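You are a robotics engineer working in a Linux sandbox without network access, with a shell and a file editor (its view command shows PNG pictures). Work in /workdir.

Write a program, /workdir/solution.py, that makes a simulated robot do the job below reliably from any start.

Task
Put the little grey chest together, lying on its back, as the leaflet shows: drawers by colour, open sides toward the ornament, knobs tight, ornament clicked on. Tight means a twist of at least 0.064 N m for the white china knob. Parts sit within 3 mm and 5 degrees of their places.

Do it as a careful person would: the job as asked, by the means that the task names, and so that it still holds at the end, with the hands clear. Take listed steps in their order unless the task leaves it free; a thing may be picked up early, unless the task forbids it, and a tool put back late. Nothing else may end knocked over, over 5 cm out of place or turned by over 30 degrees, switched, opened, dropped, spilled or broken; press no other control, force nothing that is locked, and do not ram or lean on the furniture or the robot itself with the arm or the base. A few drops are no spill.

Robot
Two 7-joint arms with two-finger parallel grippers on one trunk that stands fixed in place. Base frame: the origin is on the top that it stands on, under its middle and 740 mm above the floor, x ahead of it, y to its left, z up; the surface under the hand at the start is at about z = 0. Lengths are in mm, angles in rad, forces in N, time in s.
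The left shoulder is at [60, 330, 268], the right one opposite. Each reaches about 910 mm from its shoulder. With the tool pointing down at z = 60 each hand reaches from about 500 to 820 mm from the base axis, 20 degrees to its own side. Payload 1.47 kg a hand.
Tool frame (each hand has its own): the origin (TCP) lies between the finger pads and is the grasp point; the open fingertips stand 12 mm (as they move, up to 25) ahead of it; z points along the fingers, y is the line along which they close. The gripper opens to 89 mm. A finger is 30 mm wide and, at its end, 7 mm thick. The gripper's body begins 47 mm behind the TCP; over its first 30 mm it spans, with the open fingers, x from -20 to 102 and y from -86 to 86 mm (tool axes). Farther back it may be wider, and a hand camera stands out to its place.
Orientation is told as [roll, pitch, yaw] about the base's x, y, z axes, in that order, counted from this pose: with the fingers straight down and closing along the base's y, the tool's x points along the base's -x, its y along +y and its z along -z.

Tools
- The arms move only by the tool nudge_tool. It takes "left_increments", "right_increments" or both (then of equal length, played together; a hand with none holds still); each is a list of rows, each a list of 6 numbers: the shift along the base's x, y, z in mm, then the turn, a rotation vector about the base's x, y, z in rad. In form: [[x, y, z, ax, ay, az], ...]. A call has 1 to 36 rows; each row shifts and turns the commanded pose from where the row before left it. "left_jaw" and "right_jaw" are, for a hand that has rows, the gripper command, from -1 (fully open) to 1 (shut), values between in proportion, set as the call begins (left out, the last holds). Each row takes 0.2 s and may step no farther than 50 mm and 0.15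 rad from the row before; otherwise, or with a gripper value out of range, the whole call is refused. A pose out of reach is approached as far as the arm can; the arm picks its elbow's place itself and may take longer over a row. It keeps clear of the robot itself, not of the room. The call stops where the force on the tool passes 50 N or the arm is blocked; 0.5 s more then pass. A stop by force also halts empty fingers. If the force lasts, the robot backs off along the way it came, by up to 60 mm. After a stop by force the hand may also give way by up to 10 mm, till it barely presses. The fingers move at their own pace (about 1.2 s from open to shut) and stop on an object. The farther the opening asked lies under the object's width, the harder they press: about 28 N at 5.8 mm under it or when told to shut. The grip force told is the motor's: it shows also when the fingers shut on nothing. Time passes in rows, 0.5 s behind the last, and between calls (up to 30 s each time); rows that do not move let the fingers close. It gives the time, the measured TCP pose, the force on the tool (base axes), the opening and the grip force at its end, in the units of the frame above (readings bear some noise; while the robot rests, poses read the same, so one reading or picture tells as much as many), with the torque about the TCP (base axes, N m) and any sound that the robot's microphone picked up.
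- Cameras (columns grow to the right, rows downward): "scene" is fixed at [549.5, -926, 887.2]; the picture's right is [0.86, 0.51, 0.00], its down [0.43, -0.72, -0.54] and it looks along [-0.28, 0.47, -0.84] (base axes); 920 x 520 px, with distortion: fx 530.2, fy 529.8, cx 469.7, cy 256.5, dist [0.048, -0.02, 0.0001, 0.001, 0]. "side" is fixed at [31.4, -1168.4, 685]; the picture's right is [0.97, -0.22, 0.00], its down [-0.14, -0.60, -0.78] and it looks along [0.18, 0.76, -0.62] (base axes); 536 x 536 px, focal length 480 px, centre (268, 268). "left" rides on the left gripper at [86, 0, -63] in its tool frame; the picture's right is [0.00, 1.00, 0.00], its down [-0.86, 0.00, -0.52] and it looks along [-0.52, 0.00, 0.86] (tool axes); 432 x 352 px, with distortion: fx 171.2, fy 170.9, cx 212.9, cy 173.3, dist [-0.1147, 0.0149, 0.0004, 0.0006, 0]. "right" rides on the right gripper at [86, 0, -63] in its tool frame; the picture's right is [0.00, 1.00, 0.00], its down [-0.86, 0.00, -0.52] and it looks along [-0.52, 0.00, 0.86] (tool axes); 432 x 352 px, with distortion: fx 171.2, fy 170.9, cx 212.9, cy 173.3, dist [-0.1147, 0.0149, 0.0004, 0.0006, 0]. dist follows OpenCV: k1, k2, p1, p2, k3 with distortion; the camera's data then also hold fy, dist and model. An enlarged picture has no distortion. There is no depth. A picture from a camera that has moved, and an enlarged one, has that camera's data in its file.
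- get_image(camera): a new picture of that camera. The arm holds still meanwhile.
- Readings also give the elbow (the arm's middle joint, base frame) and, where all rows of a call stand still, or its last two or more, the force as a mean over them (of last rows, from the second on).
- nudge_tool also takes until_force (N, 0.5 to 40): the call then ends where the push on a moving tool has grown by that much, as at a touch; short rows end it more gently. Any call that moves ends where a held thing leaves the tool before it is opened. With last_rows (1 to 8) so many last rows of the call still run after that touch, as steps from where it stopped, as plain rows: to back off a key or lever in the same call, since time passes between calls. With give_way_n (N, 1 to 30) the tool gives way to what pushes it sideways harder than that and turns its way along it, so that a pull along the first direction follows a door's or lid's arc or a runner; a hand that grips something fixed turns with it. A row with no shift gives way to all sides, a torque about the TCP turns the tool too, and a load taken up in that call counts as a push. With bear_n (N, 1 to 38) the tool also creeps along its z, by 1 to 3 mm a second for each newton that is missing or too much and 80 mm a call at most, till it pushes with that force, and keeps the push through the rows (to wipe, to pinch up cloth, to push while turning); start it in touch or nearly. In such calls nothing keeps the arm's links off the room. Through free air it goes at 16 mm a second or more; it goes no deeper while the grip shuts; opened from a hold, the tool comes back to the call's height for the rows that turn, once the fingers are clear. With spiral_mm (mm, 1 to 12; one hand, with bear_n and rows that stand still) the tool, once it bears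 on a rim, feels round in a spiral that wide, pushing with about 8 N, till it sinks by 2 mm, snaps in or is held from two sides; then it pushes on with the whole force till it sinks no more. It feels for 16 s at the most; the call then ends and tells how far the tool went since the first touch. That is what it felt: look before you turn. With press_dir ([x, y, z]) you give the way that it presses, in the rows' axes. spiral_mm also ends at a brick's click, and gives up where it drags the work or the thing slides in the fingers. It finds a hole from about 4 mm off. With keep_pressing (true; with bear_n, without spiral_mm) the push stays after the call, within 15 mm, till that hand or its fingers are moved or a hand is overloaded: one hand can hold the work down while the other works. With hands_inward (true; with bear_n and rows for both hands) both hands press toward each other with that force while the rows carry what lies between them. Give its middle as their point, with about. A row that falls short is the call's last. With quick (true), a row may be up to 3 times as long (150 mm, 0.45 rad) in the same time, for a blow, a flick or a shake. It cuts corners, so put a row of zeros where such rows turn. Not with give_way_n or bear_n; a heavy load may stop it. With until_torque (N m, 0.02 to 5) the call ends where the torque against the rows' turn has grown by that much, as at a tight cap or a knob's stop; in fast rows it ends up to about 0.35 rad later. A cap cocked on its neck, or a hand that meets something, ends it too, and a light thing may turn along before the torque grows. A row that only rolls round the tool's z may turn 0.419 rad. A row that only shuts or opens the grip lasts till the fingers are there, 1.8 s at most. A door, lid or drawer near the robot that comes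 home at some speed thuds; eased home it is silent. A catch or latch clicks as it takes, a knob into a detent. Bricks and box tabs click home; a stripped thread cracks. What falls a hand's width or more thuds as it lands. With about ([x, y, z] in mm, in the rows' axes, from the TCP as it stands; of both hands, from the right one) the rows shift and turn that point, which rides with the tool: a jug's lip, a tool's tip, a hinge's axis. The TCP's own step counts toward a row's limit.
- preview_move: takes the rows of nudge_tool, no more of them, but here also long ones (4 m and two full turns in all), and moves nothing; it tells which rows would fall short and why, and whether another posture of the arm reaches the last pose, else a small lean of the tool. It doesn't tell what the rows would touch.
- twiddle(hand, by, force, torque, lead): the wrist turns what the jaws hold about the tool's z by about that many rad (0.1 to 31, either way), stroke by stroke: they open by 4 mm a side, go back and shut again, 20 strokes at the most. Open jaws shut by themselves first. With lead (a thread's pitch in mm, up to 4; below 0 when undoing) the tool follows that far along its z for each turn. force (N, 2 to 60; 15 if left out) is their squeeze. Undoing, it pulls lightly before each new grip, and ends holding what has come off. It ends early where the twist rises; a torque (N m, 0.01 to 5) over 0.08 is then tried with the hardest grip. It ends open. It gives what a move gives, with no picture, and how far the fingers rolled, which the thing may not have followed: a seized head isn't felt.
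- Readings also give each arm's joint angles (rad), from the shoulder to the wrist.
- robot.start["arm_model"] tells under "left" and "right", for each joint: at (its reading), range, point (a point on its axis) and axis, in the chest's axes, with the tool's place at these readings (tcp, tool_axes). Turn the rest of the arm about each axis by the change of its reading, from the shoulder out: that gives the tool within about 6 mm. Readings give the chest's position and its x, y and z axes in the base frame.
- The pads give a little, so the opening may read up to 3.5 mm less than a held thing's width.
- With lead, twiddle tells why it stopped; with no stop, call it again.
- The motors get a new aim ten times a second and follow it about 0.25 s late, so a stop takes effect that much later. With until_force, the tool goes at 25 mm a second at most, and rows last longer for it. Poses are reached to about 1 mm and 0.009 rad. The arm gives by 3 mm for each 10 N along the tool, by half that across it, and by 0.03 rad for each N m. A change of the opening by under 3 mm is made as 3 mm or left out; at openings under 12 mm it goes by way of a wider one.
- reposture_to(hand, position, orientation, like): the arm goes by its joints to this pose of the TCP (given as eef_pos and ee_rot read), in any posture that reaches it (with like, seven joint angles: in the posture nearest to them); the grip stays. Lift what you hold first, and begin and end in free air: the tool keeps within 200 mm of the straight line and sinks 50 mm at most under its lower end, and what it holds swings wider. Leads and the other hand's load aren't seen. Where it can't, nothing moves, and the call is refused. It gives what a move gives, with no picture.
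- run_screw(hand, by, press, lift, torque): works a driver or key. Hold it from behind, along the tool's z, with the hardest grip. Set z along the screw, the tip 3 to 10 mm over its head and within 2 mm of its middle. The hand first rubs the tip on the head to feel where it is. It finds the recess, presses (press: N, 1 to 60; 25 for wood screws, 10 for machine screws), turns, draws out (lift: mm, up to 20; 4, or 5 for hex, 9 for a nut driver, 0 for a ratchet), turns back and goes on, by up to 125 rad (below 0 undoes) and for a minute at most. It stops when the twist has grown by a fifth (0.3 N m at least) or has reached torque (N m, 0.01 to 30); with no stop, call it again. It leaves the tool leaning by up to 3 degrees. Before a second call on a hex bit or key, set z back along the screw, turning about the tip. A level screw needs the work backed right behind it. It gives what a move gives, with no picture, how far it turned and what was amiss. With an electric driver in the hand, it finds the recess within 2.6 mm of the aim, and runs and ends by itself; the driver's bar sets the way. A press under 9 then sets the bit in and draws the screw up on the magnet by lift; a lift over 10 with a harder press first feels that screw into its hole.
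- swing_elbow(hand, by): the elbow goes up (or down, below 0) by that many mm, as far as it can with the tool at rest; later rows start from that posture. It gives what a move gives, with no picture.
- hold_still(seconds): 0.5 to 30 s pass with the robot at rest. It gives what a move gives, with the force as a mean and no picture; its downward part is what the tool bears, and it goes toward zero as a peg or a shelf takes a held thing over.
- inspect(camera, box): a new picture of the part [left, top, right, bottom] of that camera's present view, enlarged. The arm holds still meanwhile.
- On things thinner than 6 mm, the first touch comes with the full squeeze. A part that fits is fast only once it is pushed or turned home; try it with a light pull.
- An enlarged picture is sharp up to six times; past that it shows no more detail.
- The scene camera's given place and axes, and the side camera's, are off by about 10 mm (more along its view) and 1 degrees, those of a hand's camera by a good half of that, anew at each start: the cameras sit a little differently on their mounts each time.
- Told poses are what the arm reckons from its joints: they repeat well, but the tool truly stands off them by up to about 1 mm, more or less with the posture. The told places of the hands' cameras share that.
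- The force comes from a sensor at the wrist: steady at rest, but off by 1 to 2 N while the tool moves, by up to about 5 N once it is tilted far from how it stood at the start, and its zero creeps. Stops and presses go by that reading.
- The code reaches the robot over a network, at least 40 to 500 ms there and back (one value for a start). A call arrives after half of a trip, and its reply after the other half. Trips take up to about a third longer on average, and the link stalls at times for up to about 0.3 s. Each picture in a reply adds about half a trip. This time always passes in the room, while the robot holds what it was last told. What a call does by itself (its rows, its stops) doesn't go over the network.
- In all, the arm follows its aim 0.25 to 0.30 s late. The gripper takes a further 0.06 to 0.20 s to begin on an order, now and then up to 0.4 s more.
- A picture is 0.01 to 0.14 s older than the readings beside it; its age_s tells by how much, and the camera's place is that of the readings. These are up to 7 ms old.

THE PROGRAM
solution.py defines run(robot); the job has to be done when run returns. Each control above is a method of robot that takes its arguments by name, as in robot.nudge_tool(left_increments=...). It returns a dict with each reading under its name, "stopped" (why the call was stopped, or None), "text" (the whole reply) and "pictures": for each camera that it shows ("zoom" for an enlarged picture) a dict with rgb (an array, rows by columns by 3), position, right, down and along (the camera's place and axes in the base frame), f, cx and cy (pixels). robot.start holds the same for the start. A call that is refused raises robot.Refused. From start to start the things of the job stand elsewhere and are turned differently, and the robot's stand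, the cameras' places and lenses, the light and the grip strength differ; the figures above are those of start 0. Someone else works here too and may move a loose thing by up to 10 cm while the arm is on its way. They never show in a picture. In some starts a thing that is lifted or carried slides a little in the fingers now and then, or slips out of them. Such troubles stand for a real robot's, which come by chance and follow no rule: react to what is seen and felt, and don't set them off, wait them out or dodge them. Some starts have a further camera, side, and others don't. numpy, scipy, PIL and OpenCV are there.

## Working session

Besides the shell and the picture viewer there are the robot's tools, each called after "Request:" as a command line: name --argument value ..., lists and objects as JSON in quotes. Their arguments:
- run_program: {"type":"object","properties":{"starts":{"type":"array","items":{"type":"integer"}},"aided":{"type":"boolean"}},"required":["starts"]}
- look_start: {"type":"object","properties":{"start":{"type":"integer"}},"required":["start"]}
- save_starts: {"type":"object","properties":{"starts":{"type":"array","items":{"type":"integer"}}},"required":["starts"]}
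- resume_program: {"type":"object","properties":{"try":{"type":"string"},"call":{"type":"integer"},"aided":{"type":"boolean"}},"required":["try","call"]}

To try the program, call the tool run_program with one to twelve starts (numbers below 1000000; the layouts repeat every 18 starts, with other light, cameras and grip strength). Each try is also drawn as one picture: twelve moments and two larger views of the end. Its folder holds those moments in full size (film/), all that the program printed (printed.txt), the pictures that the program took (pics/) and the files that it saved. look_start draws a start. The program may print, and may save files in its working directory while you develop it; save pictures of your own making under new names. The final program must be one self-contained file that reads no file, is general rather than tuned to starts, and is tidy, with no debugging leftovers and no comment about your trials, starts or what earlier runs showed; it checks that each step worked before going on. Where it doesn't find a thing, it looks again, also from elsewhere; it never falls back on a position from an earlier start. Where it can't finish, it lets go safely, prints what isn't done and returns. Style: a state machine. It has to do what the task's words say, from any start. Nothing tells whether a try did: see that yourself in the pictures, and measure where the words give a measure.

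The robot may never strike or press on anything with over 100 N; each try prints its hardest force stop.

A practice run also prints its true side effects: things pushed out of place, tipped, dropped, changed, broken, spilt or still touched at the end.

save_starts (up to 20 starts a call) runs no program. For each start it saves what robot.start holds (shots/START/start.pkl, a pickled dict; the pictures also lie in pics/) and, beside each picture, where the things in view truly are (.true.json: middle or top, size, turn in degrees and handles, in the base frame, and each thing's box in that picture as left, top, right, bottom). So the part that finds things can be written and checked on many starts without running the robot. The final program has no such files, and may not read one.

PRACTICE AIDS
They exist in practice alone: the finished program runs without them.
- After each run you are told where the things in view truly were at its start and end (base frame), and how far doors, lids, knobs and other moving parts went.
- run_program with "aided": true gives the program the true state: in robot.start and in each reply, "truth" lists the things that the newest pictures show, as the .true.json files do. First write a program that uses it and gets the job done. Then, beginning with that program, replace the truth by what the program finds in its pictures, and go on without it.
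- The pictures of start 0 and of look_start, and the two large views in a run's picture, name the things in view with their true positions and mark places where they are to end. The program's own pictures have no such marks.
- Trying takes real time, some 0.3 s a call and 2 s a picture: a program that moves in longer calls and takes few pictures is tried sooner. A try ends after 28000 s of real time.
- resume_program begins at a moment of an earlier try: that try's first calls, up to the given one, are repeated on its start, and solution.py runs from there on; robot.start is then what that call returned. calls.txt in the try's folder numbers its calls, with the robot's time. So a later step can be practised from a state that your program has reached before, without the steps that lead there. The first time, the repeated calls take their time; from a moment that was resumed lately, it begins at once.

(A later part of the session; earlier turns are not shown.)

```bash
cd /workdir && cat src/55_crew.py
```

```text
# ---------------------------------------------------------------- looking and crossing

# From where a hand looks over its half of the bench: x, distance from the middle, side of its camera.
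STATIONS = [(240, 580, math.pi), (380, 700, 0), (380, 380, 0), (380, 90, 0), (250, 130, math.pi)]


class Crew:
    """Both arms, with what they know of the bench: they take pictures and get about above it."""

    def __init__(self, robot):
        self.robot = robot
        self.arms = [Arm(robot, name) for name in ("left", "right")]
        self.bench = Bench([arm.base for arm in self.arms])
        self.planner = Planner(self.arms, self.bench)

    def robot_balls(self):
        return np.vstack([arm.body() for arm in self.arms])

    def look(self, arm, masked=()):
        """A picture of a hand's camera, in which the robot and these further balls are left out."""
        picture = self.robot.get_image(camera=arm.name)["pictures"][arm.name]
        arm.view = View(picture, arm.mount, np.vstack([self.robot_balls(), *masked]))
        return arm.view

    def look_closely(self, arm, points):
        """Enlarged pictures of the part of the last one that shows these points; two if it is tall."""
        size, views = arm.view.size, []
        pixels = np.clip(arm.view.pixels(points), 0, size)
        low, high = pixels.min(axis=0), pixels.max(axis=0)
        width, height = (high - low) / size
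        count = 2 if height > max(0.5, 1.5 * width) else 1
        half = size / 2 * np.clip(max(width, height / count), 0.18, 0.8)
        for k in range(count):
            middle = np.clip(low + (high - low) * [0.5, (k + 0.5) / count], half, size - half)
            box = np.rint(np.r_[middle - half, middle + half]).astype(int).tolist()
            picture = self.robot.inspect(camera=arm.name, box=box)["pictures"]["zoom"]
            views.append(View(picture, arm.mount, self.robot_balls()))
        return views

    def look_from(self, arm, pose):
        """A picture with the tool in this pose, or None if the arm has no room for that."""
        joints = next((joints for joints in (arm.solve(pose, roll) for roll in Arm.ROLLS[:3])
                       if joints is not None), None)
        room = self.planner.room(arm, self.bench.things(arm.load))
        if joints is None or (room.gaps(joints, hand_balls(89)) < 15).any():
            return None
        self.park(self.planner.other(arm))
        try:
            self.cross(arm, joints, pose)
        except Blocked:
            return None
        return self.look(arm, carried(arm.pose, arm.load_balls()))

    def look_round(self, arm, place, sides):
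        """Pictures of a place from close above, with the camera on these sides of it as seen from the arm's base."""
        toward = bearing(place - arm.base)
        easier = heading(toward) * np.sign(330 - norm((place - arm.base)[:2]))
        for side in toward + np.array(sides):
            poses = (shifted(pointing_down(place, side, lean) @ frame(-Z * 135),
                             25 * heading(side) + back * easier + 20 * Z * (back > 0))
                     for lean, back in itertools.product((0, 0.3), (0, 70, 140, 210)))
            yield from itertools.islice(filter(None, (self.look_from(arm, pose) for pose in poses)), 1)

    def stations(self, arm):
        return [pointing_down((x, y * arm.side, 330), side) for x, y, side in STATIONS]

    def sweep(self, last):
        """Ever more pictures of the bench, beginning near a pose, each time with the region that they cover."""
        stations = sorted(((arm, pose) for arm in self.arms for pose in self.stations(arm)),
                          key=lambda station: norm(station[1][:3, 3] - last[:3, 3]))
        views = []
        for some, region in ((stations[:2], region_round(last, 260)), (stations[2:4], region_round(last, 400)),
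                             (sorted(stations[4:], key=lambda station: station[1][1, 3]), TABLE)):
            views += filter(None, [self.look_from(*station) for station in some])
            yield views, region

    def rise(self, arm):
        """Takes a hand back up the way it came down."""
        reach = arm.way_in
        if reach:
            sunk = put(inverse(reach.near), arm.pose[:3, 3])[2]
            if sunk > 5:
                arm.move(shifted(arm.aim, -sunk * reach.near[:3, 2]), 14)
            if norm(reach.high[:3, 3] - arm.pose[:3, 3]) > 20:
                arm.move(frame(reach.high[:3, 3], arm.aim[:3, :3]))
        arm.way_in = None

    def cross(self, arm, joints, goal=None):
        """Brings an arm to a posture high above the bench."""
        self.rise(arm)
        other = self.planner.other(arm)
        room = Room(arm, other, other.joints, self.bench.things(arm.load))
        balls = np.vstack([hand_balls(arm.width), arm.load_balls()])
        for passed in range(3):
            for way in itertools.islice(room.ways(joints, balls), passed, passed + 1):
                with suppress(self.robot.Refused):
                    for posture in way:
                        arm.reposture(posture, goal if posture is joints else None)
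                    return
        raise Blocked(f"the {arm.name} arm finds no way across")

    def park(self, arm):
        if abs(arm.joints - self.planner.parked[arm]).max() > 0.3:
            self.cross(arm, self.planner.parked[arm])

    @contextmanager
    def following(self, reach):
        """Notes a reach as failed if the arm is blocked meanwhile."""
        try:
            yield
        except Blocked:
            self.planner.failed.append(reach)
            raise

    def come_near(self, reach):
        """Brings a hand down to where it stands off from a pose."""
        arm = reach.arm
        self.park(self.planner.other(arm))
        with self.following(reach):
            self.cross(arm, reach.joints, reach.high)
            rows = [difference(b, a).tolist() for a, b in ((arm.aim, reach.near), (reach.near, reach.goal))]
            if self.robot.preview_move(**{f"{arm.name}_increments": rows}).get(f"{arm.name} hand would fall short"):
                raise Blocked(f"the {arm.name} arm cannot go down from this posture")
            arm.way_in = reach
            left = reach.high[:3, 3] - reach.near[:3, 3]
            if norm(left) > 70:
                arm.go(shifted(reach.near, 40 * unit(left)))
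            if norm(left) > 15:
                arm.go(reach.near, 10, until_force=15)
```

```bash
cd /workdir && cat src/60_job.py
```

```text
# ---------------------------------------------------------------- the job

# By how much the aim is shifted, in the seat's axes, at each try to enter it.
TRIES = [(0, 0), (0, 0), (0, 0.8), (0, -0.8), (0.9, 0), (-0.9, 0), (0.7, 0.7), (-0.7, -0.7), (0.7, -0.7), (-0.7, 0.7)]
# How a part may have shifted in the fingers: the slack, its swing about the pads, and by what support that has to win.
SHIFTS = [((2.1, 2.1, 0.3, 0.001, 0.002, 0.004), 0, 0), ((2.1, 2.1, 6, 0.001, 0.004, 0.004), 0, 0.05),
          *(((6, 0.5, 6, 0.001, 0.04, 0.004), swing, 0.15 + abs(swing)) for swing in (0, -0.1, 0.1))]
TIGHT = 0.12        # N m, well over the 0.064 that is asked
THREAD = 1.0        # the pitch of the knobs' studs
SAG = 0.3           # mm by which an arm gives for each newton along the tool
PATIENCE = 12       # setbacks or detours with one part before the job is given up


class State(Enum):
    SURVEY = auto()
    NEXT = auto()
    PICK = auto()
    CARRY = auto()
    AIM = auto()
    INSERT = auto()
    TIGHTEN = auto()
    CLICK = auto()
    CHECK = auto()
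    SET_ASIDE = auto()
    RECOVER = auto()
    FIND_PART = auto()
    DRAG = auto()
    FIND_CHEST = auto()
    REROUTE = auto()
    REVISIT = auto()
    PULL_OUT = auto()
    FINISH = auto()
    STOP = auto()


class Job(Crew):
    """The state machine: each state is the method of its name and returns the next state."""

    def __init__(self, robot):
        super().__init__(robot)
        self.part = self.errand = self.arm = None
        self.seat = None        # the part's seat as last sighted from the working hand
        self.tries = 0          # to enter that seat
        self.snapped = False    # whether the part has been heard to snap in
        self.setbacks = []      # with this part, each with the state in which it came
        self.examined = None    # the part's pose as it was last made out from all round
        self.asides = self.drags = 0    # how often it has been set aside and dragged

    def run(self, state=State.SURVEY):
        while state is not State.STOP:
            snapshot(self, state)  #DEV
            try:
                state = getattr(self, state.name.lower())()
            except (Setback, self.robot.Refused) as trouble:
                print(f"{state.name}: {trouble}")
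                note(f"!!! {state.name}: {trouble}")  #DEV
                self.setbacks.append((state, type(trouble)))
                state = State.RECOVER
        missing = [part.name for part in self.bench.parts if not part.done]
        print("Not done: " + ", ".join(missing) if missing else "The chest is put together.")

    # ---- getting to know the bench

    def survey(self):
        """Looks over the bench, fits the cameras to the chest and finds the parts."""
        for arm in self.arms:
            x, y, _ = arm.pose[:3, 3]
            arm.move(frame((min(x, 400), y, 340), arm.pose[:3, :3]), 40)
        for arm in sorted(self.arms, key=lambda arm: arm.side * arm.pose[1, 3]):
            self.park(arm)
        views = {arm: list(filter(None, [self.look_from(arm, pose) for pose in self.stations(arm)]))
                 for arm in self.arms}
        everything = sum(views.values(), [])
        if not self.bench.find_chest(everything):
            raise Setback("the chest is not in sight")
        nearer, farther = sorted(self.arms, key=lambda arm: norm(arm.base - self.bench.chest[:3, 3]))
        self.calibrate(nearer, views[nearer], STANDING * [1, 1, 0.3, 0.3, 0.3, 1])
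        self.calibrate(farther, views[farther], np.array([0.6, 0.6, 0.5, 0.002, 0.002, 0.003]))
        self.bench.find_all(everything)
        return State.NEXT

    def calibrate(self, arm, survey_views, slack):
        """Finds how a camera truly sits on its hand, from pictures of the chest taken all round it."""
        views = list(self.look_round(arm, put(self.bench.chest, Z * RIM), (0, 1.5, 3.0, -1.5)))
        views += [view for view in survey_views if view.sees(put(self.bench.chest, CHEST.corners)).sum() >= 6]
        result = fit(views, CHEST, self.bench.chest, slack, calibrate=True)
        note("   mount", arm.name, len(views), round(result.support, 2), result.mount[:3, 3].round(2), (1e3 * turn_of(result.mount[:3, :3])).round(1), result.pose[:3, 3].round(2))  #DEV
        if result.support < 0.6:
            raise Setback(f"the {arm.name} camera's pictures of the chest do not agree")
        arm.mount = result.mount
        self.bench.chest = slid(self.bench.chest, result.pose)
        for view in survey_views:
            view.mount = arm.mount

    def next(self):
        """Turns to the leaflet's next part."""
        self.part = next((part for part in self.bench.parts if not part.done), None)
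        self.tries = self.asides = self.drags = 0
        self.snapped, self.setbacks = False, []
        return State.PICK if self.part else State.FINISH

    # ---- taking a part

    def pick(self):
        """Looks at the part from close by, closes the fingers on it and lifts it."""
        part, shape = self.part, self.part.kind.shape
        if part.pose is None:
            return State.FIND_PART
        errand = self.errand = self.planner.errand(part)
        arm = self.arm = errand.pick.arm
        note("   errand", arm.name, errand.pick.joints.round(2), round(errand.pick.merit), round(errand.place.merit), errand.aside is not None, part.pose[:3, 3].round())  #DEV
        self.rise(arm)
        arm.set_opening(errand.hold.opening)
        self.come_near(errand.pick)
        planned, views = part.pose, [self.look(arm)]
        seen = self.bench.best_fit(part, views, planned, STANDING * [1, 1, 0.3, 1, 1, 1])
        note("   seen", round(seen.support, 2), seen.count, difference(seen.pose, planned).round(3))  #DEV
        if seen.support > 0.7:
            part.pose = seen.pose
        elif not self.bench.find(part, views, region_round(planned, 190),
                                 [shifted(planned, put(planned, shape.middle) * [-1, -1, 0])], {}):
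            raise Lost(f"the {part.name} is not where it was")
        views += self.look_closely(arm, put(part.pose, shape.surround(14)))
        seen = Fit(part.pose)
        for slack in (NEARLY, NEARLY, FIRM):
            seen = fit(views, shape, seen.pose, slack, self.bench.things(part))
        note("   close", round(seen.support, 2), seen.count, difference(seen.pose, part.pose).round(3))  #DEV
        if seen.support < 0.55:
            raise Lost(f"what lies there does not look like the {part.name}")
        part.pose = part.kind.nearest_twin(slid(part.pose, seen.pose), planned)
        if apart(part.pose, planned, 60) > 18:
            raise Setback(f"the {part.name} lies otherwise than it did")
        with self.following(errand.pick):
            arm.go(part.pose @ errand.grip @ frame(-Z * 32), 12, until_force=15)
            self.grasp(part.pose @ errand.grip)
        if lean_of(arm.aim) > 0.25:
            arm.move(shifted(arm.aim, 70 * Z), 14)
        self.rise(arm)
        return State.CARRY if errand.aside is None else State.SET_ASIDE

    def grasp(self, goal):
        """Goes the last bit to a pose and closes the fingers on the part."""
        arm, part, hold = self.arm, self.part, self.errand.hold
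        arm.go(goal, 4, until_force=6)
        arm.set_opening(0)
        note("   grip", arm.width, (inverse(goal) @ arm.pose)[:3, 3].round(2), arm.reading("force"))  #DEV
        if abs(arm.width - hold.width) > 3:
            width = arm.width
            arm.set_opening(hold.opening if width > 2 else 0)
            raise Lost(f"the fingers closed to {width:.0f} mm, not on the {part.name}")
        held = inverse(self.errand.grip)
        held = shifted(held, (put(inverse(arm.pose) @ part.pose, hold.centre) - put(held, hold.centre)) * [1, 0, 1])
        arm.load, arm.gripped, arm.taken, arm.held = part, arm.width, held, held

    def set_aside(self):
        """Puts the part down on a free spot, to be taken again."""
        arm, errand = self.arm, self.errand
        self.come_near(errand.place)
        self.measure_grip([self.look(arm)])
        goal = errand.aside @ inverse(arm.held)
        if arm.move(shifted(goal, 10 * Z), 6, until_force=8):
            arm.move(shifted(goal, -3 * Z), 0.7, until_force=4)
        note("   aside", (inverse(goal) @ arm.pose)[:3, 3].round(2), arm.reading("force"), errand.aside[:3, 3].round())  #DEV
        self.part.pose, arm.load = errand.aside, None
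        arm.set_opening(errand.hold.opening)
        self.asides += 1
        return State.PICK if self.asides < PATIENCE else State.FINISH

    # ---- putting it in

    def carry(self):
        """Brings the part over the chest and makes sure that the chest is still there."""
        self.come_near(self.errand.place)
        self.sight_chest([self.look(self.arm)], NEARLY)
        self.seat = self.bench.chest @ self.part.seat
        return State.AIM

    def sight_chest(self, views, slack):
        """Fits the chest with what is in it to these views, and returns its pose as they show it."""
        arm, bench = self.arm, self.bench
        held = [(self.part.kind.shape, arm.pose @ arm.held)] if arm.load else []
        chest = fit(views, bench.assembly(), bench.chest, slack, held + bench.loose(self.part))
        note("   chest", round(chest.support, 2), chest.count, difference(chest.pose, bench.chest).round(3))  #DEV
        doubted_before = any(trouble is ChestLost for _, trouble in self.setbacks)
        if chest.support < (0.45 if doubted_before else 0.62):
            raise ChestLost("the chest is not where it was")
        bench.chest = slid(bench.chest, chest.pose)
        return chest.pose

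    def entry_pose(self):
        """The tool's pose at which the held part meets its seat."""
        return at_entry(self.part, self.seat, self.errand.twin) @ inverse(self.arm.held)

    def aim(self):
        """Holds the part over its seat and measures both in the same pictures."""
        arm, kind = self.arm, self.part.kind
        for _ in range(3):
            known = self.measure_grip([self.look(arm)])
            if lean_of(self.entry_pose()) > 0.3:
                raise Setback(f"the {self.part.name} has swung round in the fingers")
            arm.go(shifted(self.entry_pose(), Z * (kind.hover + 6 * (not known))), 12, until_force=10)
            views = [self.look(arm)]
            mouth = put(self.seat, kind.shape.corners) * [1, 1, 0] + Z * kind.entry
            views += self.look_closely(arm, np.vstack([put(arm.pose @ arm.held, kind.shape.surround(14)), mouth]))
            known = self.measure_grip(views)
            self.measure_seat(views)
            if known and apart(shifted(self.entry_pose(), Z * kind.hover), arm.pose, 70) < 4:
                return State.INSERT
        raise Setback(f"the {self.part.name} cannot be made out in the fingers")

    def measure_grip(self, views):
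        """Finds how the part sits in the fingers, and tells whether it could be made out there."""
        arm, shape, fits = self.arm, self.part.kind.shape, []
        pads = arm.pose @ frame(Z * (fingertips_ahead(arm.width) - 6))
        for slack, swing, lead in SHIFTS[:None if len(shape.lines) else 2]:
            guess = pads @ frame(rotation=turn(Y * swing)) @ inverse(pads) @ arm.pose
            found = fit(views, shape, guess @ (arm.taken if lead < 0.1 else arm.held), np.array(slack), hinge=pads)
            doubt = lead * (0.2 if self.tries % 3 == 2 else 2 if fits and apart(found.pose, fits[0][1].pose, 60) < 3 else 1)
            fits.append((found.support - doubt, found))
        best = max(fits, key=lambda one: one[0])[1]
        note("   held", [f[1] is best for f in fits].index(True), np.array([f[1].support for f in fits]).round(2), best.count, difference(inverse(arm.pose) @ fits[0][1].pose, arm.taken).round(3), difference(inverse(arm.pose) @ (fits[1][1] if best is fits[0][1] else best).pose, arm.taken).round(3))  #DEV
        if best.support > 0.35:
            arm.held = inverse(arm.pose) @ best.pose
        return best.support > 0.35

    def measure_seat(self, views):
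        """Finds the part's seat: for a knob, the stud of its drawer."""
        arm, chest = self.arm, self.sight_chest(views, FIRM)
        seat = chest @ self.part.seat
        if self.part.kind is KNOBS:
            drawer = fit(views, DRAWER, seat @ frame(Z * (FLOOR - FRONT)), np.array([0.8, 0.8, 0.2, 0.001, 0.001, 0.015]),
                         [(KNOB, arm.pose @ arm.held), (self.bench.assembly(), chest)])
            note("   drawer", round(drawer.support, 2), drawer.count, difference(drawer.pose @ frame(Z * 70), seat).round(3))  #DEV
            seat[:3, 3] = put(drawer.pose, Z * (FRONT - FLOOR))
        self.seat = flat(*seat[:3, 3], yaw_of(seat))

    def insert(self):
        """Lowers the part into its seat and lets go; where it catches, it is lifted and aimed anew."""
        arm, part, kind = self.arm, self.part, self.part.kind
        entry = shifted(self.entry_pose(), self.seat[:3, :2] @ TRIES[self.tries % len(TRIES)])
        top, free_torque = entry[2, 3], arm.reading("ft_torque")
        tips = put(entry, [(x, 0, fingertips_ahead(arm.width)) for x in (-15, 15)])[:, 2].min()
        way = min(tips - (self.seat[2, 3] - part.seat[2, 3]) - kind.floor, kind.entry - part.seat[2, 3] + 2)
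        arm.settle(shifted(entry, 2.5 * Z), put(arm.held, kind.shape.corners[::2]), 0.5)
        note("   aimed", self.foot_error(), arm.reading("force"), arm.reading("ft_torque"))  #DEV
        arm.sink_to(top - min(way, 4), 0.6, until_force=3)
        caught = norm((arm.reading("ft_torque") - free_torque)[:2]) > 0.18 or top - arm.pose[2, 3] < 2.2
        note("   first", not caught, self.foot_error(), arm.reading("force"), arm.reading("ft_torque") - free_torque, bool(arm.reply["stopped"]))  #DEV
        if not caught or kind in (KNOBS, ORNAMENTS):
            arm.sink_to(top - way, 2 if kind.home > 4 else 1, until_force=6)
            note("   down", self.foot_error(), arm.reading("force"), arm.reading("ft_torque") - free_torque, bool(arm.reply["stopped"]))  #DEV
        if top - arm.pose[2, 3] < kind.home:
            arm.sink_to(top + kind.hover, 5)
            self.tries += 1
            if self.tries % 7 == 0:
                raise Setback(f"the {part.name} does not go in")
            return State.AIM
        if arm.pose[2, 3] < top - way - 0.7:
            arm.sink_to(top - way, 2)
        part.seated, part.pose, arm.load = True, arm.pose @ arm.held, None
        if kind is not KNOBS:
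            self.let_go()
        return self.fastening()

    def let_go(self):
        self.arm.load = None
        self.arm.set_opening(self.errand.hold.width + 10)

    def foot_error(self):  #DEV
        e = inverse(at_entry(self.part, self.seat, self.errand.twin)) @ self.arm.pose @ self.arm.held  #DEV
        return np.r_[e[:3, 3], 1e3 * turn_of(e[:3, :3])].round(1)  #DEV
  #DEV
    def fastening(self):
        """The state that follows once the part has been let go in its seat."""
        return {KNOBS: State.TIGHTEN, ORNAMENTS: State.CLICK}.get(self.part.kind, State.CHECK)

    def tighten(self):
        """Screws the knob down till the wrist feels it tight."""
        arm, slide = self.arm, self.arm.held[2, 3] - inverse(self.errand.grip)[2, 3]
        for angle in (2, 12, 12, 12, 12, 12):
            reply = arm.call("twiddle", hand=arm.name, by=angle, lead=THREAD, torque=TIGHT)
            note("   twiddle", self.foot_error(), reply.get("fingers rolled"), reply.get("strokes"), reply["stopped"])  #DEV
            if "rose to the torque" in (reply["stopped"] or ""):
                return State.CHECK
            if reply["stopped"]:
                raise Blocked(f"the screwing stopped: {reply['stopped']}")
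            height = max(arm.aim[2, 3] - slide, KNOBS.floor + fingertips_ahead(0))
            arm.go(pointing_down([*self.seat[:2, 3], height], yaw_of(self.errand.place.goal)), 4, until_force=15)
            arm.held, slide = inverse(self.errand.grip), 0
        raise Setback(f"the {self.part.name} does not come tight")

    def press(self, force=None):
        """Feels how far the part's top stands above its place, then pushes on it with this force, if any."""
        arm, part = self.arm, self.part
        x, opening = part.kind.press
        level = part.seat[2, 3] + part.kind.shape.high[2] + fingertips_ahead(opening)
        clear = max(put(part.pose, part.kind.shape.corners)[:, 2].max() + fingertips_ahead(0), level) + 6
        arm.sink_to(max(clear, arm.aim[2, 3]), 10)
        arm.go(pointing_down(put(self.seat, x * X) * [1, 1, 0] + clear * Z, yaw_of(arm.aim)), 10, until_force=15)
        arm.set_opening(opening)
        arm.sink_to(level - 6, 1.5, until_force=4)
        proud = arm.pose[2, 3] - level
        part.pose = self.seat @ flat(0, 0, max(proud, 0), self.errand.twin)
        note("   press", force, round(proud, 2), arm.reading("force"))  #DEV
        if force:
            self.snapped |= "snap" in arm.rows([np.zeros(6)] * 10, bear_n=force)["text"]
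            note("   pressed", round(arm.pose[2, 3] - level, 2), arm.reading("force"), self.snapped)  #DEV
            arm.sink_to(arm.aim[2, 3] + 4 + SAG * force, 5)
        return proud

    def click(self):
        """Presses the ornament onto its pegs till it snaps."""
        for force in (33, 38):
            if not self.snapped:
                self.press(force)
        if not self.snapped:
            raise Setback("the ornament did not click")
        return State.CHECK

    def check(self):
        """Feels whether the part's top is where it belongs, and pushes it home if it stands proud."""
        part, proud = self.part, self.press()
        if proud > 2 and part.kind is not KNOBS:
            self.press(15)
            proud = self.press()
        if proud > 2:
            raise Setback(f"the {part.name} stands {proud:.0f} mm too high")
        if proud < -4:
            part.seated = False
            raise Lost(f"the {part.name} is not in its seat")
        part.done = True
        return State.NEXT

    # ---- when something goes wrong

    def recover(self):
        """Chooses what to do about the last setback."""
        part, (state, trouble) = self.part, self.setbacks[-1]
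        if state is State.FINISH:
            return State.STOP
        if len(self.setbacks) > (PATIENCE if part else 3):
            return State.FINISH
        if part is None:
            return State.SURVEY
        if issubclass(trouble, ChestLost):
            return State.FIND_CHEST
        if self.arm and self.arm.load:
            return State.REROUTE
        if part.seated:
            if trouble is not Setback:
                self.planner.failed.append(self.errand.place)
            stuck = trouble is Setback and state is not State.PULL_OUT and not self.snapped
            return State.PULL_OUT if stuck else State.REVISIT
        if issubclass(trouble, Lost) and state in (State.AIM, State.INSERT) and part.kind is not KNOBS:
            part.seated = True      # it may have dropped into its seat
            return self.fastening()
        if trouble is Cramped:
            return State.DRAG if part.pose is self.examined else State.FIND_PART
        return State.FIND_PART if trouble is Lost or state is State.DRAG else State.PICK

    def find_part(self):
        """Looks for the part round where it was last seen, then farther afield; likely places are seen from close by."""
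        part, bench, passed = self.part, self.bench, []
        last, part.pose = bench.chest if part.pose is None else part.pose, None
        for views, region in self.sweep(last):
            for _, guess in itertools.islice(bench.candidates(part, views, region, part.kind.all_rests(), {}, 0.65), 4):
                place = put(guess.pose, part.kind.shape.middle)
                if all(norm(place - other) > 25 for other in passed):
                    passed.append(place)
                    if self.examine(guess.pose, [view for view in views if view.sees(place[None])[0]]):
                        return State.PICK
        part.pose = last
        raise Lost(f"the {part.name} is not in sight")

    def examine(self, guess, wide):
        """Adds pictures from all round a guessed pose to these, and tells whether they show the part."""
        part, close = self.part, []
        place = put(guess, part.kind.shape.middle)
        for arm in sorted(self.arms, key=lambda arm: abs(norm(arm.base - place) - 350)):
            if len(close) < 2:
                self.rise(arm)
                arm.set_opening(89)
                for view in self.look_round(arm, place, (0, 1.5, 3.0, -1.5)):
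                    if view.sees(place[None])[0]:
                        wide.append(view)
                        close += self.look_closely(arm, put(guess, part.kind.shape.surround(25)))
        found = bool(wide) and self.bench.make_out(part, wide, close, guess)
        note("   examined", found, len(wide), len(close), place.round(), found and put(part.pose, part.kind.shape.middle).round(1), found and part.pose[2, :3].round(2))  #DEV
        self.examined = part.pose
        return found

    def drag(self):
        """Puts the shut fingers on a part that no hand has room to take, and draws it clear of its neighbours."""
        ways = self.planner.drags(self.part)
        if not ways:
            raise Lost(f"no hand gets at the {self.part.name}")
        reach, shift = ways[self.drags // 2 % len(ways)]
        note("   drag", len(ways), reach.arm.name, reach.goal[:3, 3].round(), shift.round())  #DEV
        arm = self.arm = reach.arm
        self.drags += 1
        self.rise(arm)
        arm.set_opening(0)
        self.come_near(reach)
        with self.following(reach):
            arm.go(reach.goal, 8, until_force=6)
        arm.sink_to(max(reach.goal[2, 3] - 45, fingertips_ahead(0) + 1), 1.5, until_force=3)
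        arm.rows([np.zeros(6)] * 3 + [np.r_[shift / 16, 0, 0, 0]] * 16, bear_n=5, press_dir=[0, 0, -1])
        arm.sink_to(reach.near[2, 3], 10)
        self.part.pose = shifted(self.part.pose, shift)
        return State.FIND_PART

    def find_chest(self):
        """Looks for the chest round where it was last seen, then farther afield."""
        self.rise(self.arm)
        if not any(self.bench.find_chest(*sight) for sight in self.sweep(self.bench.chest)):
            raise ChestLost("the chest is not in sight")
        return State.REROUTE

    def reroute(self):
        """Finds another way for the held part: to its seat, or to the bench to be taken anew."""
        part, errand, (state, _) = self.part, self.errand, self.setbacks[-1]
        if not self.arm.load:
            return State.REVISIT if part.seated else State.PICK
        up = Z if errand.aside is None else errand.aside[2, :3]
        ways = [lambda: self.planner.to_seat(part, errand)] if errand.aside is None else []
        ways.insert(0 if state is State.INSERT or len(self.setbacks) % 3 == 0 else 1,
                    lambda: self.planner.to_bench(part, errand, part.kind.shape.lying(up)))
        self.errand = next(filter(None, (way() for way in ways)), errand)
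        return State.CARRY if self.errand.aside is None else State.SET_ASIDE

    def straddle(self):
        """Feels for the part in its seat, and returns the pose in which the open fingers would have it between them."""
        arm, part = self.arm, self.part
        if self.press() < -4:
            part.seated = False
            raise Lost(f"the {part.name} is not in its seat")
        goal, arm.held = part.pose @ self.errand.grip, inverse(self.errand.grip)
        arm.sink_to(arm.pose[2, 3] + 8, 4)
        self.let_go()
        arm.go(shifted(goal, Z * (arm.aim[2, 3] - goal[2, 3])), 6, until_force=15)
        goal[2, 3] = max(goal[2, 3], part.kind.floor + fingertips_ahead(self.errand.hold.width))
        return goal

    def revisit(self):
        """Comes back, in another posture if need be, to a part that has been let go in its seat."""
        self.let_go()
        self.errand = self.planner.to_seat(self.part, self.errand) or self.errand
        self.carry()
        if self.part.kind is KNOBS:
            self.arm.go(self.straddle(), 4, until_force=6)
        return self.fastening()

    def pull_out(self):
        """Takes a part that has not gone home out of its seat again."""
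        arm, part, kind, goal = self.arm, self.part, self.part.kind, self.straddle()
        if kind is KNOBS:
            arm.go(goal, 4, until_force=6)
            for _ in range(2):
                if arm.call("twiddle", hand=arm.name, by=-22, lead=-THREAD)["stopped"]:
                    break
            goal, part.pose = arm.aim, arm.aim @ inverse(self.errand.grip)
        self.grasp(goal)
        if not arm.sink_to(self.entry_pose()[2, 3] + kind.hover, 3, until_force=12):
            self.let_go()
            raise Setback(f"the {part.name} holds fast")
        part.seated = False
        self.tries += 1
        return State.AIM

    def finish(self):
        """Puts down whatever is still held and takes the hands away."""
        arm, part = self.arm, self.part
        if arm and arm.load:
            with suppress(Setback, self.robot.Refused):
                self.errand = self.planner.to_bench(part, self.errand, part.kind.shape.lying(Z)) or self.errand
                if self.errand.aside is not None:
                    self.set_aside()
        if arm and arm.load:
            arm.load = None
            arm.sink_to(0, 4, until_force=4)
        if arm and part:
            self.let_go()
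            arm.sink_to(max(arm.aim[2, 3], TRAVEL), 20)
            arm.way_in = None
        for arm in self.arms:
            self.park(arm)
        return State.STOP


def run(robot):
    Job(robot).run()
```

```bash
cd /workdir && sed -n 45,72p src/20_arm.py; cat src/30_view.py src/32_find.py src/35_fit.py src/37_tumbled.py
```

```text
def lowest(balls):
    return (balls[:, 2] - balls[:, 3]).min()


def between(start, end, count, radius):
    return np.c_[np.linspace(start, end, count), np.full(count, radius)]


class Arm:
    """One arm: its readings, its kinematics and its plain moves."""

    # The forearm's roll picks the posture; rolled over, the hand gets close to its own base.
    ROLLS = (0.0, 0.3, -0.3, 2.65, -2.65, 0.9, -0.9, 1.6, -1.6)

    def __init__(self, robot, name):
        self.robot, self.name, self.reply = robot, name, robot.start
        model = robot.start["arm_model"][name]
        trunk = frame(robot.start["chest position"], np.array(robot.start["chest axes"]).T)
        self.rest = np.array(model["at"], float)
        self.low, self.high = np.array(model["range"], float).T
        self.points = put(trunk, model["point"])
        self.axes = np.array(model["axis"], float) @ trunk[:3, :3].T
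        self.axes /= np.linalg.norm(self.axes, axis=1, keepdims=True)
        self.tool = trunk @ frame(model["tcp"], Rotation.from_matrix(np.array(model["tool_axes"]).T).as_matrix())
        self.base = self.points[0] * [1, 1, 0]
        self.side = np.sign(self.base[1])


# ---------------------------------------------------------------- pictures

class View:
    """One picture of a hand camera; `mount` corrects the camera's told pose."""

    def __init__(self, picture, mount, robot_balls):
        axes = Rotation.from_matrix(np.array([picture["right"], picture["down"], picture["along"]]).T)
        self.told, self.mount = frame(picture["position"], axes.as_matrix()), mount
        self.focal = np.array([picture["f"], picture.get("fy", picture["f"])], float)
        self.centre = np.array([picture["cx"], picture["cy"]], float)
        self.lens = np.array(picture["dist"] if picture.get("dist") is not None else np.zeros(5), float)
        self.image = cv2.GaussianBlur(np.asarray(picture["rgb"], np.float32), (0, 0), 0.7)
        self.size = np.array(self.image.shape[1::-1])
        self.gradients = [cv2.Scharr(self.image, cv2.CV_32F, dx, 1 - dx, scale=1 / 32) for dx in (1, 0)]
        self.grain = max(1.0, 1.3 * float(np.median(np.linalg.norm(self.gradients[0], axis=2))))
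        self.range = self.range_to(robot_balls)

    @property
    def pose(self):
        return self.told @ self.mount

    def pixels(self, points, pose=None):
        """Where points fall in the picture; those behind the camera fall far outside."""
        local = put(inverse(self.pose if pose is None else pose), points)
        ideal = local[..., :2] / np.maximum(local[..., 2:], 1e-3)
        squared = np.minimum((ideal ** 2).sum(axis=-1, keepdims=True), 5)
        k1, k2, p1, p2, _ = self.lens
        a, b = np.clip(ideal[..., :1], -3, 3), np.clip(ideal[..., 1:], -3, 3)
        skew = np.concatenate([2 * p1 * a * b + p2 * (squared + 2 * a * a),
                               p1 * (squared + 2 * b * b) + 2 * p2 * a * b], axis=-1)
        bent = ideal * (1 + k1 * squared + k2 * squared ** 2) + skew
        return np.clip(bent * self.focal + self.centre, -9e3, 9e3)

    def rays(self, pixels):
        matrix = np.array([[self.focal[0], 0, self.centre[0]], [0, self.focal[1], self.centre[1]], [0, 0, 1]])
        ideal = cv2.undistortPoints(np.asarray(pixels, float).reshape(-1, 1, 2), matrix, self.lens)[:, 0]
        return unit(np.c_[ideal, np.ones(len(ideal))]) @ self.pose[:3, :3].T

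    def range_to(self, balls):
        """For every fourth pixel, how far the view is free of the robot."""
        grid = np.stack(np.meshgrid(np.arange(0, self.size[0], 4), np.arange(0, self.size[1], 4)), axis=-1)
        rays, to_balls = self.rays(grid + 1.5), balls[:, :3] - self.pose[:3, 3]
        ahead = rays @ to_balls.T
        hit = (ahead > balls[:, 3]) & ((to_balls ** 2).sum(axis=1) - ahead ** 2 < (balls[:, 3] + 1) ** 2)
        return np.where(hit, ahead - balls[:, 3] / 2, 1e4).min(axis=1).reshape(grid.shape[:2])

    def sees(self, points, border=2):
        pixels = self.pixels(points)
        inside = ((pixels >= border) & (pixels <= self.size - 1 - border)).all(axis=-1)
        column, row = np.moveaxis(np.clip(pixels, 0, self.size - 1).astype(int) // 4, -1, 0)
        return inside & (np.linalg.norm(points - self.pose[:3, 3], axis=-1) < self.range[row, column])

    def sample(self, pixels, image=None, method=cv2.INTER_LINEAR):
        return cv2.remap(self.image if image is None else image, np.asarray(pixels, np.float32), None, method,
                         borderMode=cv2.BORDER_REPLICATE)


# ---------------------------------------------------------------- finding things from above

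TABLE = np.array([[-80.0, -1000.0], [640.0, 860.0]])


def ramp(values, low, high):
    return np.clip((values - low) / (high - low), 0, 1)


def table_tone(view):
    """The logarithm of the table's colour in a view."""
    pixels = np.stack(np.meshgrid(np.arange(4, view.size[0], 8), np.arange(4, view.size[1], 8)), axis=-1)
    rays, eye = view.rays(pixels), view.pose[:3, 3]
    places = eye + rays * (eye[2] / np.maximum(-rays[:, 2:], 0.05))
    on_table = view.sees(places) & (places[:, 0] > TABLE[0, 0]) & (places[:, 0] < 480) & (rays[:, 2] < -0.5)
    tones = np.log(view.sample(pixels).reshape(-1, 3)[on_table if on_table.sum() > 50 else slice(None)] + 3)
    apart = tones[:, None] - tones[::5]
    alike = (np.ptp(apart, axis=2) < 0.06) & (abs(apart[..., 1]) < 0.2)
    plain = np.exp(-np.ptp(tones[::5], axis=1) / 0.4) * np.exp(2 * tones[::5, 1])
    return np.median(tones[alike[:, np.argmax(alike.sum(axis=0) * plain)]], axis=0)


def likeness(tones, colour):
    """How much each pixel, given against the table's colour, looks like the named colour."""
    red, blue, light = tones[..., 0] - tones[..., 1], tones[..., 2] - tones[..., 1], tones.mean(axis=-1)
    if colour == "table":
        return ramp(-np.hypot(red, blue + 0.02), -0.14, -0.08) * ramp(light, -0.75, -0.55) * ramp(-light, -0.3, -0.2)
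    if colour == "grey":
        return np.exp(-((red + 0.03) ** 2 + (blue - 0.12) ** 2) / 0.025) * ramp(-light, 0.15, 0.35)
    if colour == "white":
        around = cv2.medianBlur(np.clip(light * 100 + 128, 0, 255).astype(np.uint8), 31) / 100 - 1.28
        return ramp(light - np.maximum(around, -0.5), 0.03, 0.22) * ramp(-np.hypot(red - 0.02, blue - 0.02), -0.16, -0.08)
    wanted = complex(*COLOURS[colour])
    ratio = (red + 1j * blue) / wanted
    return np.exp(-(np.angle(ratio) / 0.3) ** 2) * ramp(abs(ratio), 0.4, 0.7)


def edge_field(image, faint):
    """Each pixel's edge as a vector of twice its angle, of length 1 where the edge is clear."""
    gx, gy = (cv2.Scharr(image, cv2.CV_32F, dx, 1 - dx, scale=1 / 32).reshape(*image.shape[:2], -1) for dx in (1, 0))
    total = (gx * gx + gy * gy).sum(axis=2) + faint ** 2
    return np.array([(gx * gx - gy * gy).sum(axis=2) / total, 2 * (gx * gy).sum(axis=2) / total])


class Plan:
    """The views laid over each other on a level plane, where whatever lies in that plane is sharp."""

    def __init__(self, views, height, region=TABLE, cell=2.0):
        self.cell, self.origin = cell, region[0]
        xs, ys = (np.arange(low, high, cell) for low, high in region.T)
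        self.places = np.stack(np.meshgrid(xs, ys, [height]), axis=-1)[:, :, 0]
        self.layers = []
        for view in views:
            to_eye = view.pose[:3, 3] - self.places
            away = np.linalg.norm(to_eye, axis=2)
            weight = view.sees(self.places) * (np.maximum(to_eye[..., 2], 0) / away) ** 2 * (300 / away) ** 2
            if weight.max() > 0.01:
                tones = np.log(view.sample(view.pixels(self.places)) + 3) - table_tone(view)
                self.layers.append((tones.astype(np.float32), weight.astype(np.float32)))
        self.weight = sum(weight for _, weight in self.layers) + np.full(self.places.shape[:2], 0.005, np.float32)
        self.edges = self.mean(lambda tones: edge_field(tones, 0.012 * cell)) + np.zeros((2, 1, 1), np.float32)

    def mean(self, measure):
        return sum(measure(tones) * weight for tones, weight in self.layers) / self.weight

    def stencil(self, shape, pose):
        """The shape's top, seen from above in this pose."""
        pieces = [put(pose, piece) for piece in shape.pieces()]
        half = int((max(np.linalg.norm(piece[:, :2], axis=1).max() for piece in pieces) + 14) / self.cell)
        fine = np.zeros((8 * half + 4, 8 * half + 4), np.uint8)
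        for piece in pieces:
            if piece[:, 2].max() > self.places[0, 0, 2] - 9:
                corners = np.rint((piece[:, :2] / self.cell + half) * 4 + 1.5).astype(np.int32)
                cv2.fillConvexPoly(fine, cv2.convexHull(corners), 255)
        return cv2.resize(fine, None, fx=0.25, fy=0.25, interpolation=cv2.INTER_AREA).astype(np.float32) / 255

    def match(self, shape, rest, colour, yaws, count):
        """The best places for a shape that lies as in `rest`, as (score, pose), the best first."""
        coloured = np.float32(self.mean(lambda tones: likeness(tones, colour)))
        best, best_yaw = np.full(coloured.shape, -1.0), np.zeros(coloured.shape)
        for yaw in yaws:
            top = self.stencil(shape, flat(0, 0, 0, yaw) @ rest)
            away = ndimage.distance_transform_edt(~ndimage.binary_fill_holes(ndimage.binary_closing(top > 0.3)))
            ring = np.float32((away * self.cell > 3) & (away * self.cell < 13))
            lines = edge_field(cv2.GaussianBlur(top, (0, 0), 0.8), 0.15)
            score = cv2.filter2D(coloured, -1, top / top.sum() - 0.7 * ring / ring.sum())
            outline_score = sum(cv2.filter2D(np.float32(seen), -1, wanted / np.hypot(*lines).sum())
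                                for seen, wanted in zip(self.edges, lines))
            score = np.sqrt(np.maximum(score, 0) * np.maximum(outline_score, 0))
            best_yaw[score > best], best = yaw, np.maximum(score, best)
        peaks = np.argwhere((best == ndimage.maximum_filter(best, int(30 / self.cell))) & (best > 0.1))
        peaks = sorted(map(tuple, peaks), key=lambda at: -best[at])[:count]
        return [(best[at], flat(*self.places[at][:2], 0, best_yaw[at]) @ rest) for at in peaks]


# ---------------------------------------------------------------- fitting a shape to its edges

STANDING = np.array([7, 7, 1.5, 0.004, 0.004, 0.14])    # how far off a standing thing's guessed pose may be
MOUNT_SLACK = np.array([6, 6, 12, 0.015, 0.015, 0.015])
POSE_SLACK = np.array([0.3, 0.3, 0.3, 0.001, 0.001, 0.001])


def hidden(points, eye, shape):
    """Which points, given in a shape's frame, the shape hides from the eye."""
    if not len(shape.lines):
        steps = points[:, None] + np.arange(2.0, 30)[:, None] * unit(eye - points)[:, None]
        head = shape.rounds[0][::72]
        reach = np.interp(steps[..., 2], head[:, 2], head[:, 0] - 0.3, left=-1, right=-1)
        return (np.hypot(steps[..., 0], steps[..., 1]) < reach).any(axis=1)
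    ray = np.where(abs(eye - points) < 1e-9, 1e-9, eye - points)
    covered = np.zeros(len(points), bool)
    for low, high in shape.boxes:
        one, other = (low + 0.2 - points) / ray, (high - 0.2 - points) / ray
        enters, leaves = np.minimum(one, other).max(axis=1), np.maximum(one, other).min(axis=1)
        covered |= (leaves > np.maximum(enters, 0)) & (enters < 1)
    return covered


def spread_along(path, pixels, least):
    """Points along a path, five pixels apart in the picture."""
    run = np.r_[0, np.cumsum(np.linalg.norm(np.diff(pixels, axis=0), axis=1))]
    count = int(np.clip(run[-1] / 5, least, 250)) if run[-1] > 4 else 0
    marks = (np.arange(count) + 0.5) * run[-1] / max(count, 1)
    return np.stack([np.interp(marks, run, values) for values in path.T], axis=1)


def outline(view, camera, shape, pose, others):
    """Points on a shape's visible edges, in its frame, and the edges' directions there."""
    eye = put(inverse(pose), camera[:3, 3])
    points, tangents = [], []
    paths = np.linspace(shape.lines[:, 0], shape.lines[:, 1], 9, axis=1)
    for path, pixels in zip(paths, view.pixels(put(pose, paths), camera)):
        points.append(spread_along(path, pixels, 3))
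        tangents.append(np.tile(unit(path[-1] - path[0]), (len(points[-1]), 1)))
    for body in shape.rounds:
        pixels = view.pixels(put(pose, body), camera).astype(np.float32)
        loop = cv2.convexHull(pixels, returnPoints=False).ravel()
        loop = np.r_[loop, loop[0]]
        points.append(spread_along(body[loop], pixels[loop], 10))
        tangents.append(unit(np.roll(points[-1], -1, axis=0) - np.roll(points[-1], 1, axis=0)))
    points, tangents = np.vstack(points), np.vstack(tangents)
    places = put(pose, points)
    seen = view.sees(places, 5) & ~hidden(points, eye, shape)
    for other, other_pose in others:
        back = inverse(other_pose)
        seen &= ~hidden(put(back, places), put(back, camera[:3, 3]), other)
    return points[seen], tangents[seen]


class Edges:
    """A shape's edges as one view should show them, and how they move with each small change."""

    def __init__(self, view, camera, shape, pose, others, hinge):
        self.view = view
        points, tangents = outline(view, camera, shape, pose, others)
        places = put(pose, points)
        self.pixels = view.pixels(places, camera)
        slopes = np.stack([view.pixels(places + 0.01 * axis, camera) - self.pixels for axis in np.eye(3)], axis=2) * 100
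        self.along = unit(np.einsum("nij,nj->ni", slopes, tangents @ pose[:3, :3].T))
        self.across = self.along[:, ::-1] * [-1, 1]
        pull = np.einsum("ni,nij->nj", self.across, slopes)
        self.scale = np.linalg.norm(pull, axis=1)
        self.by_pose, self.by_camera = self.slope(places, pull, hinge), -self.slope(places, pull, camera)

    def slope(self, places, pull, axes):
        """Pixels for each mm along and rad about these axes; a slope too faint to be trusted is left out."""
        local = pull @ axes[:3, :3]
        local[abs(local) < 0.12 * self.scale[:, None]] = 0
        return np.hstack([local, np.cross(put(inverse(axes), places), local)])

    def strength(self, offsets):
        """The picture's contrast across each edge, at these offsets in pixels from it."""
        line = self.pixels[:, None] + self.across[:, None] * offsets[..., None]
        change = 0
        for aside in (-1.5, 0, 1.5):
            at = line + aside * self.along[:, None]
            for axis, gradient in enumerate(self.view.gradients):
                change = change + self.view.sample(at, gradient, cv2.INTER_CUBIC) * self.across[:, axis, None, None]
        return np.linalg.norm(change, axis=2) / (3 * self.view.grain)

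    def nearest(self, reach):
        """The offset of the likeliest true edge within so many mm, and how clear that edge is."""
        span = np.maximum(reach * self.scale, 2.0)[:, None]
        steps = np.linspace(-1, 1, 25)
        contrast = self.strength(span * steps)
        peaks = (contrast[:, 1:-1] > contrast[:, :-2]) & (contrast[:, 1:-1] >= contrast[:, 2:])
        merit = np.sqrt(contrast[:, 1:-1]) * peaks * np.exp(-1.5 * steps[1:-1] ** 2)
        best, each = merit.argmax(axis=1) + 1, np.arange(len(contrast))
        before, at, after = (contrast[each, best + k] for k in (-1, 0, 1))
        fraction = np.clip(0.5 * (before - after) / np.minimum(before - 2 * at + after, -1e-9), -1, 1)
        return span[:, 0] * (steps[best] + fraction / 12), np.clip(at / 2 - 0.5, 0, 1) * (merit.max(axis=1) > 0)


def twist(change):
    return frame(change[:3], turn(change[3:]))


def best_shift(all_edges, slack, levers):
    """Tries a grid of shifts and turns in the three loosest directions and returns the best one."""
    extent = slack * np.r_[1, 1, 1, levers]
    loose = [i for i in np.argsort(-extent)[:3] if extent[i] > 2]
    grid = np.zeros((15 ** len(loose), 6))
    grid[:, loose] = np.array(list(itertools.product(np.linspace(-1.4, 1.4, 15), repeat=len(loose)))) * slack[loose]
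    reach, merit = 2.5 * extent.max(), np.zeros(len(grid))
    for edges in all_edges:
        contrast = edges.strength(edges.scale[:, None] * np.linspace(-reach, reach, 121))
        peaks = (contrast >= ndimage.maximum_filter1d(contrast, 3, axis=1)) * np.clip(contrast / 4 - 0.25, 0, 1)
        peaks = np.minimum(ndimage.gaussian_filter1d(peaks, 3.5, axis=1) * 8.8, 1)
        some = np.arange(len(peaks))[::len(peaks) // 400 + 1]
        moved = grid @ (edges.by_pose[some] / edges.scale[some, None]).T
        merit += peaks[some, np.clip(np.rint(moved / reach * 60 + 60), 0, 120).astype(int)].sum(axis=1)
    return grid[np.argmax(merit * (1 - 0.01 * ((grid / slack) ** 2).sum(axis=1)))]


@dataclass
class Fit:
    pose: np.ndarray
    support: float = 0.0       # the share of the visible edges, upright and level alike, that the pictures bear out
    count: int = 0             # how many edge points were visible
    mount: np.ndarray = None

    @property
    def evidence(self):
        return (self.support - 0.45) * self.count


def fit(views, shape, guess, slack=STANDING, others=(), hinge=None, calibrate=False):
    """Moves a shape from a guess till its edges lie on those in the views.

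    `slack` tells how far it may shift along and turn about the axes of `hinge`.
    With `calibrate`, the mount of the views' camera is fitted too.
    """
    hinge = frame(put(guess, shape.middle)) if hinge is None else hinge
    held = inverse(hinge) @ guess
    spread = np.concatenate([slack] + ([MOUNT_SLACK] + [POSE_SLACK] * len(views) if calibrate else []))
    state = np.zeros(len(spread))
    levers = np.linalg.norm(np.cross(put(held, shape.corners)[:, None] - put(held, shape.middle), np.eye(3)), axis=2).max(axis=0)

    def edges_now():
        moved, found = hinge @ twist(state[:6]), []
        for i, view in enumerate(views):
            camera = view.pose @ twist(state[6:12] + state[12 + 6 * i:18 + 6 * i]) if calibrate else view.pose
            edges = Edges(view, camera, shape, moved @ held, others, moved)
            edges.index = i
            found += [edges] if len(edges.pixels) >= 6 else []
        return found

    state[:6] = best_shift(edges_now(), slack, levers) if not calibrate else 0
    result = Fit(guess)
    for reach in (12, 12, 4, 3, 2, 1.5, 1, 1) if calibrate else (2.5, 1.5, 1, 0.8):
        slopes, offsets, clear, noise, all_edges = [], [], [], [], edges_now()
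        for edges in all_edges:
            slope = np.zeros((len(edges.pixels), len(state)))
            slope[:, :6] = edges.by_pose
            if calibrate:
                slope[:, 6:12] = slope[:, 12 + 6 * edges.index:18 + 6 * edges.index] = edges.by_camera
            slopes.append(slope)
            if reach > 10:
                offsets.append(edges.by_pose @ best_shift([edges], STANDING * [1.3, 1.3, 1, 1, 1, 0.4], levers))
                clear.append(np.ones(len(slope)))
            else:
                for found, value in zip((offsets, clear), edges.nearest(reach)):
                    found.append(value)
            noise.append(np.hypot(0.35, 0.12 * edges.scale))
        if not slopes:
            return Fit(guess)
        slope, offset, clear, noise = np.vstack(slopes), *map(np.concatenate, (offsets, clear, noise))
        borne = np.minimum(2 * clear, 1) * (abs(offset) < 2.5 * noise)
        upright = np.concatenate([abs(edges.across[:, 0]) > 0.7 for edges in all_edges])
        support = np.average(borne, weights=np.where(upright, (~upright).sum(), upright.sum()) + 3)
        step = np.zeros(len(state))
        for _ in range(6):
            weight = 0.2 * clear / noise ** 2 / (1 + ((offset - slope @ step) / (noise * (1 + reach))) ** 2) ** 2
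            normal = slope.T @ (slope * weight[:, None]) + np.diag(spread ** -2.0)
            step = np.linalg.solve(normal, slope.T @ (weight * offset) - state / spread ** 2)
        state += step
        result = Fit(hinge @ twist(state[:6]) @ held, support, len(borne))
    result.mount = views[0].mount @ twist(state[6:12]) if calibrate else None
    return result


# ---------------------------------------------------------------- a thing that may lie anyhow

SQUARE = np.vstack([np.linspace(a, b, 6, endpoint=False) for a, b in chain((1, 1), (-1, 1), (-1, -1), (1, -1), (1, 1))])
FACES = np.array([np.roll(np.c_[np.ones(len(SQUARE)), SQUARE], axis, axis=1) for axis in range(3)])


class Silhouette:
    """Where a view shows a colour, leaving out what the robot or other things may hide."""

    def __init__(self, view, colour, place, others):
        gain = likeness(np.log(view.image + 3) - table_tone(view), colour) - 0.5
        gain *= np.kron(view.range > norm(place - view.pose[:3, 3]), np.ones((4, 4)))[:view.size[1], :view.size[0]]
        for shape, pose in others:
            points = put(pose, shape.balls()[:, :3])
            if norm(points.mean(axis=0) - place) < 260 and view.sees(points).any():
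                hull, covered = cv2.convexHull(np.rint(view.pixels(points)).astype(np.int32)), np.zeros(gain.shape)
                covered = cv2.polylines(cv2.fillConvexPoly(covered, hull, 1), [hull], True, 1, 2) > 0
                alike = colour == "wood" and shape in (LONG_DIVIDER, SHORT_DIVIDER)
                gain[covered] = 0 if alike else np.maximum(gain[covered], -0.15)
        gain[[0, -1]] = 0
        self.view, self.sums = view, np.float32(np.cumsum(gain, axis=1) - gain / 2)

    def overlap(self, half, places, rotations):
        """For boxes in many poses, how many more pixels they cover with the colour than without it.

        By Green's theorem the sum over a face is that of the rows' running sums along its rim.
        """
        eye = np.einsum("nji,nj->ni", rotations, self.view.pose[:3, 3] - places)
        side = np.sign(eye) * (abs(eye) > half)
        rims = (FACES * half * side[..., None, None]).reshape(len(places), -1, 3) @ rotations.transpose(0, 2, 1)
        pixels = self.view.pixels(rims + places[:, None]).reshape(-1, len(SQUARE), 2)
        onward = np.roll(pixels, 1, axis=1)
        sums = self.view.sample((pixels + onward) / 2, self.sums) * (onward - pixels)[..., 1]
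        return (sums.sum(axis=1).reshape(-1, 3) * side).sum(axis=1)


def likely_poses(views, shape, colour, place, others):
    """The poses near a place in which a shape's box best covers the colour in these views, the best first."""
    silhouettes = [Silhouette(view, colour, place, others) for view in views]
    half, chance, count, trials = shape.half, np.random.default_rng(0), 60, 30
    places, rotations = place + chance.normal(0, 8, (count, 3)), Rotation.random(count, 0).as_matrix()
    for scale in np.geomspace(1, 0.03, 40):
        steps = chance.normal(0, scale, (count, trials, 6)) * (chance.random((count, trials, 6)) < 0.5)
        steps[:, 0] = 0
        steps = steps.reshape(-1, 6)
        rotations = np.repeat(rotations, trials, axis=0)
        places = np.repeat(places, trials, axis=0) + np.einsum("nij,nj->ni", rotations, 16 * steps[:, :3])
        rotations = rotations @ Rotation.from_rotvec(25 * steps[:, 3:] / shape.levers).as_matrix()
        lying = abs(rotations[:, 2]) @ half
        places = np.c_[np.clip(places[:, :2], place[:2] - 45, place[:2] + 45), np.clip(places[:, 2], lying - 2, lying + 28)]
        scores = sum(silhouette.overlap(half, places, rotations) for silhouette in silhouettes)
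        best = scores.reshape(count, trials).argmax(axis=1) + np.arange(count) * trials
        places, rotations, scores = places[best], rotations[best], scores[best]
    return [(scores[i], frame(places[i], rotations[i]) @ frame(-shape.middle)) for i in np.argsort(-scores)]


def inside(points, things, margin):
    """Whether any of the points lies in the box round one of the things."""
    return any((abs(put(inverse(pose), points) - shape.middle) < shape.half + margin).all(axis=-1).any()
               for shape, pose in things)


def fit_anyhow(wide, close, shape, colour, guess, others):
    """Fits a shape that lies near a guess in any pose: first to its colour in wide views, then to its edges."""
    found, distinct = likely_poses(wide, shape, colour, put(guess, shape.middle), others), [guess]
    for score, pose in found:
        corners = put(pose, shape.corners)[:, None]
        if score > 0.85 * found[0][0] and all(
                np.linalg.norm(corners - put(other, shape.corners), axis=2).min(axis=1).max() > 5 for other in distinct):
            distinct.append(pose)

    def varied(pose, changes):
        return [pose @ frame(shape.middle) @ twist(change) @ frame(-shape.middle) for change in changes]

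    def refit(views, poses, slack):
        fits = [fit(views, shape, pose, slack * step, others, pose @ frame(shape.middle)) for pose in poses]
        fits = sorted(fits, key=lambda one: (inside(put(one.pose, shape.middle), solid, 2), -one.evidence))
        note("   anyhow", len(distinct), [(round(one.support, 2), round(one.evidence), one.pose[2, :3].round(1).tolist()) for one in fits[:4]])  #DEV
        return fits

    solid, step = [thing for thing in others if thing[0] in (LONG_DIVIDER, SHORT_DIVIDER)], np.r_[1, 1, 1, 1 / shape.levers]
    flips, jolts = math.pi * np.eye(6)[[3, 4, 5]], np.random.default_rng(0).normal(0, 3, (8, 6)) * step
    fits = refit(wide, [flipped for pose in distinct[:7] for flipped in [pose] + varied(pose, flips)], 3)
    fits = refit(wide, [one.pose for one in fits[:6]] + varied(fits[0].pose, jolts), 3)
    fits = refit(wide + close, [one.pose for one in fits[:3]] + varied(fits[0].pose, flips), 2.1)
    return refit(wide + close, [fits[0].pose], 1)[0]
```

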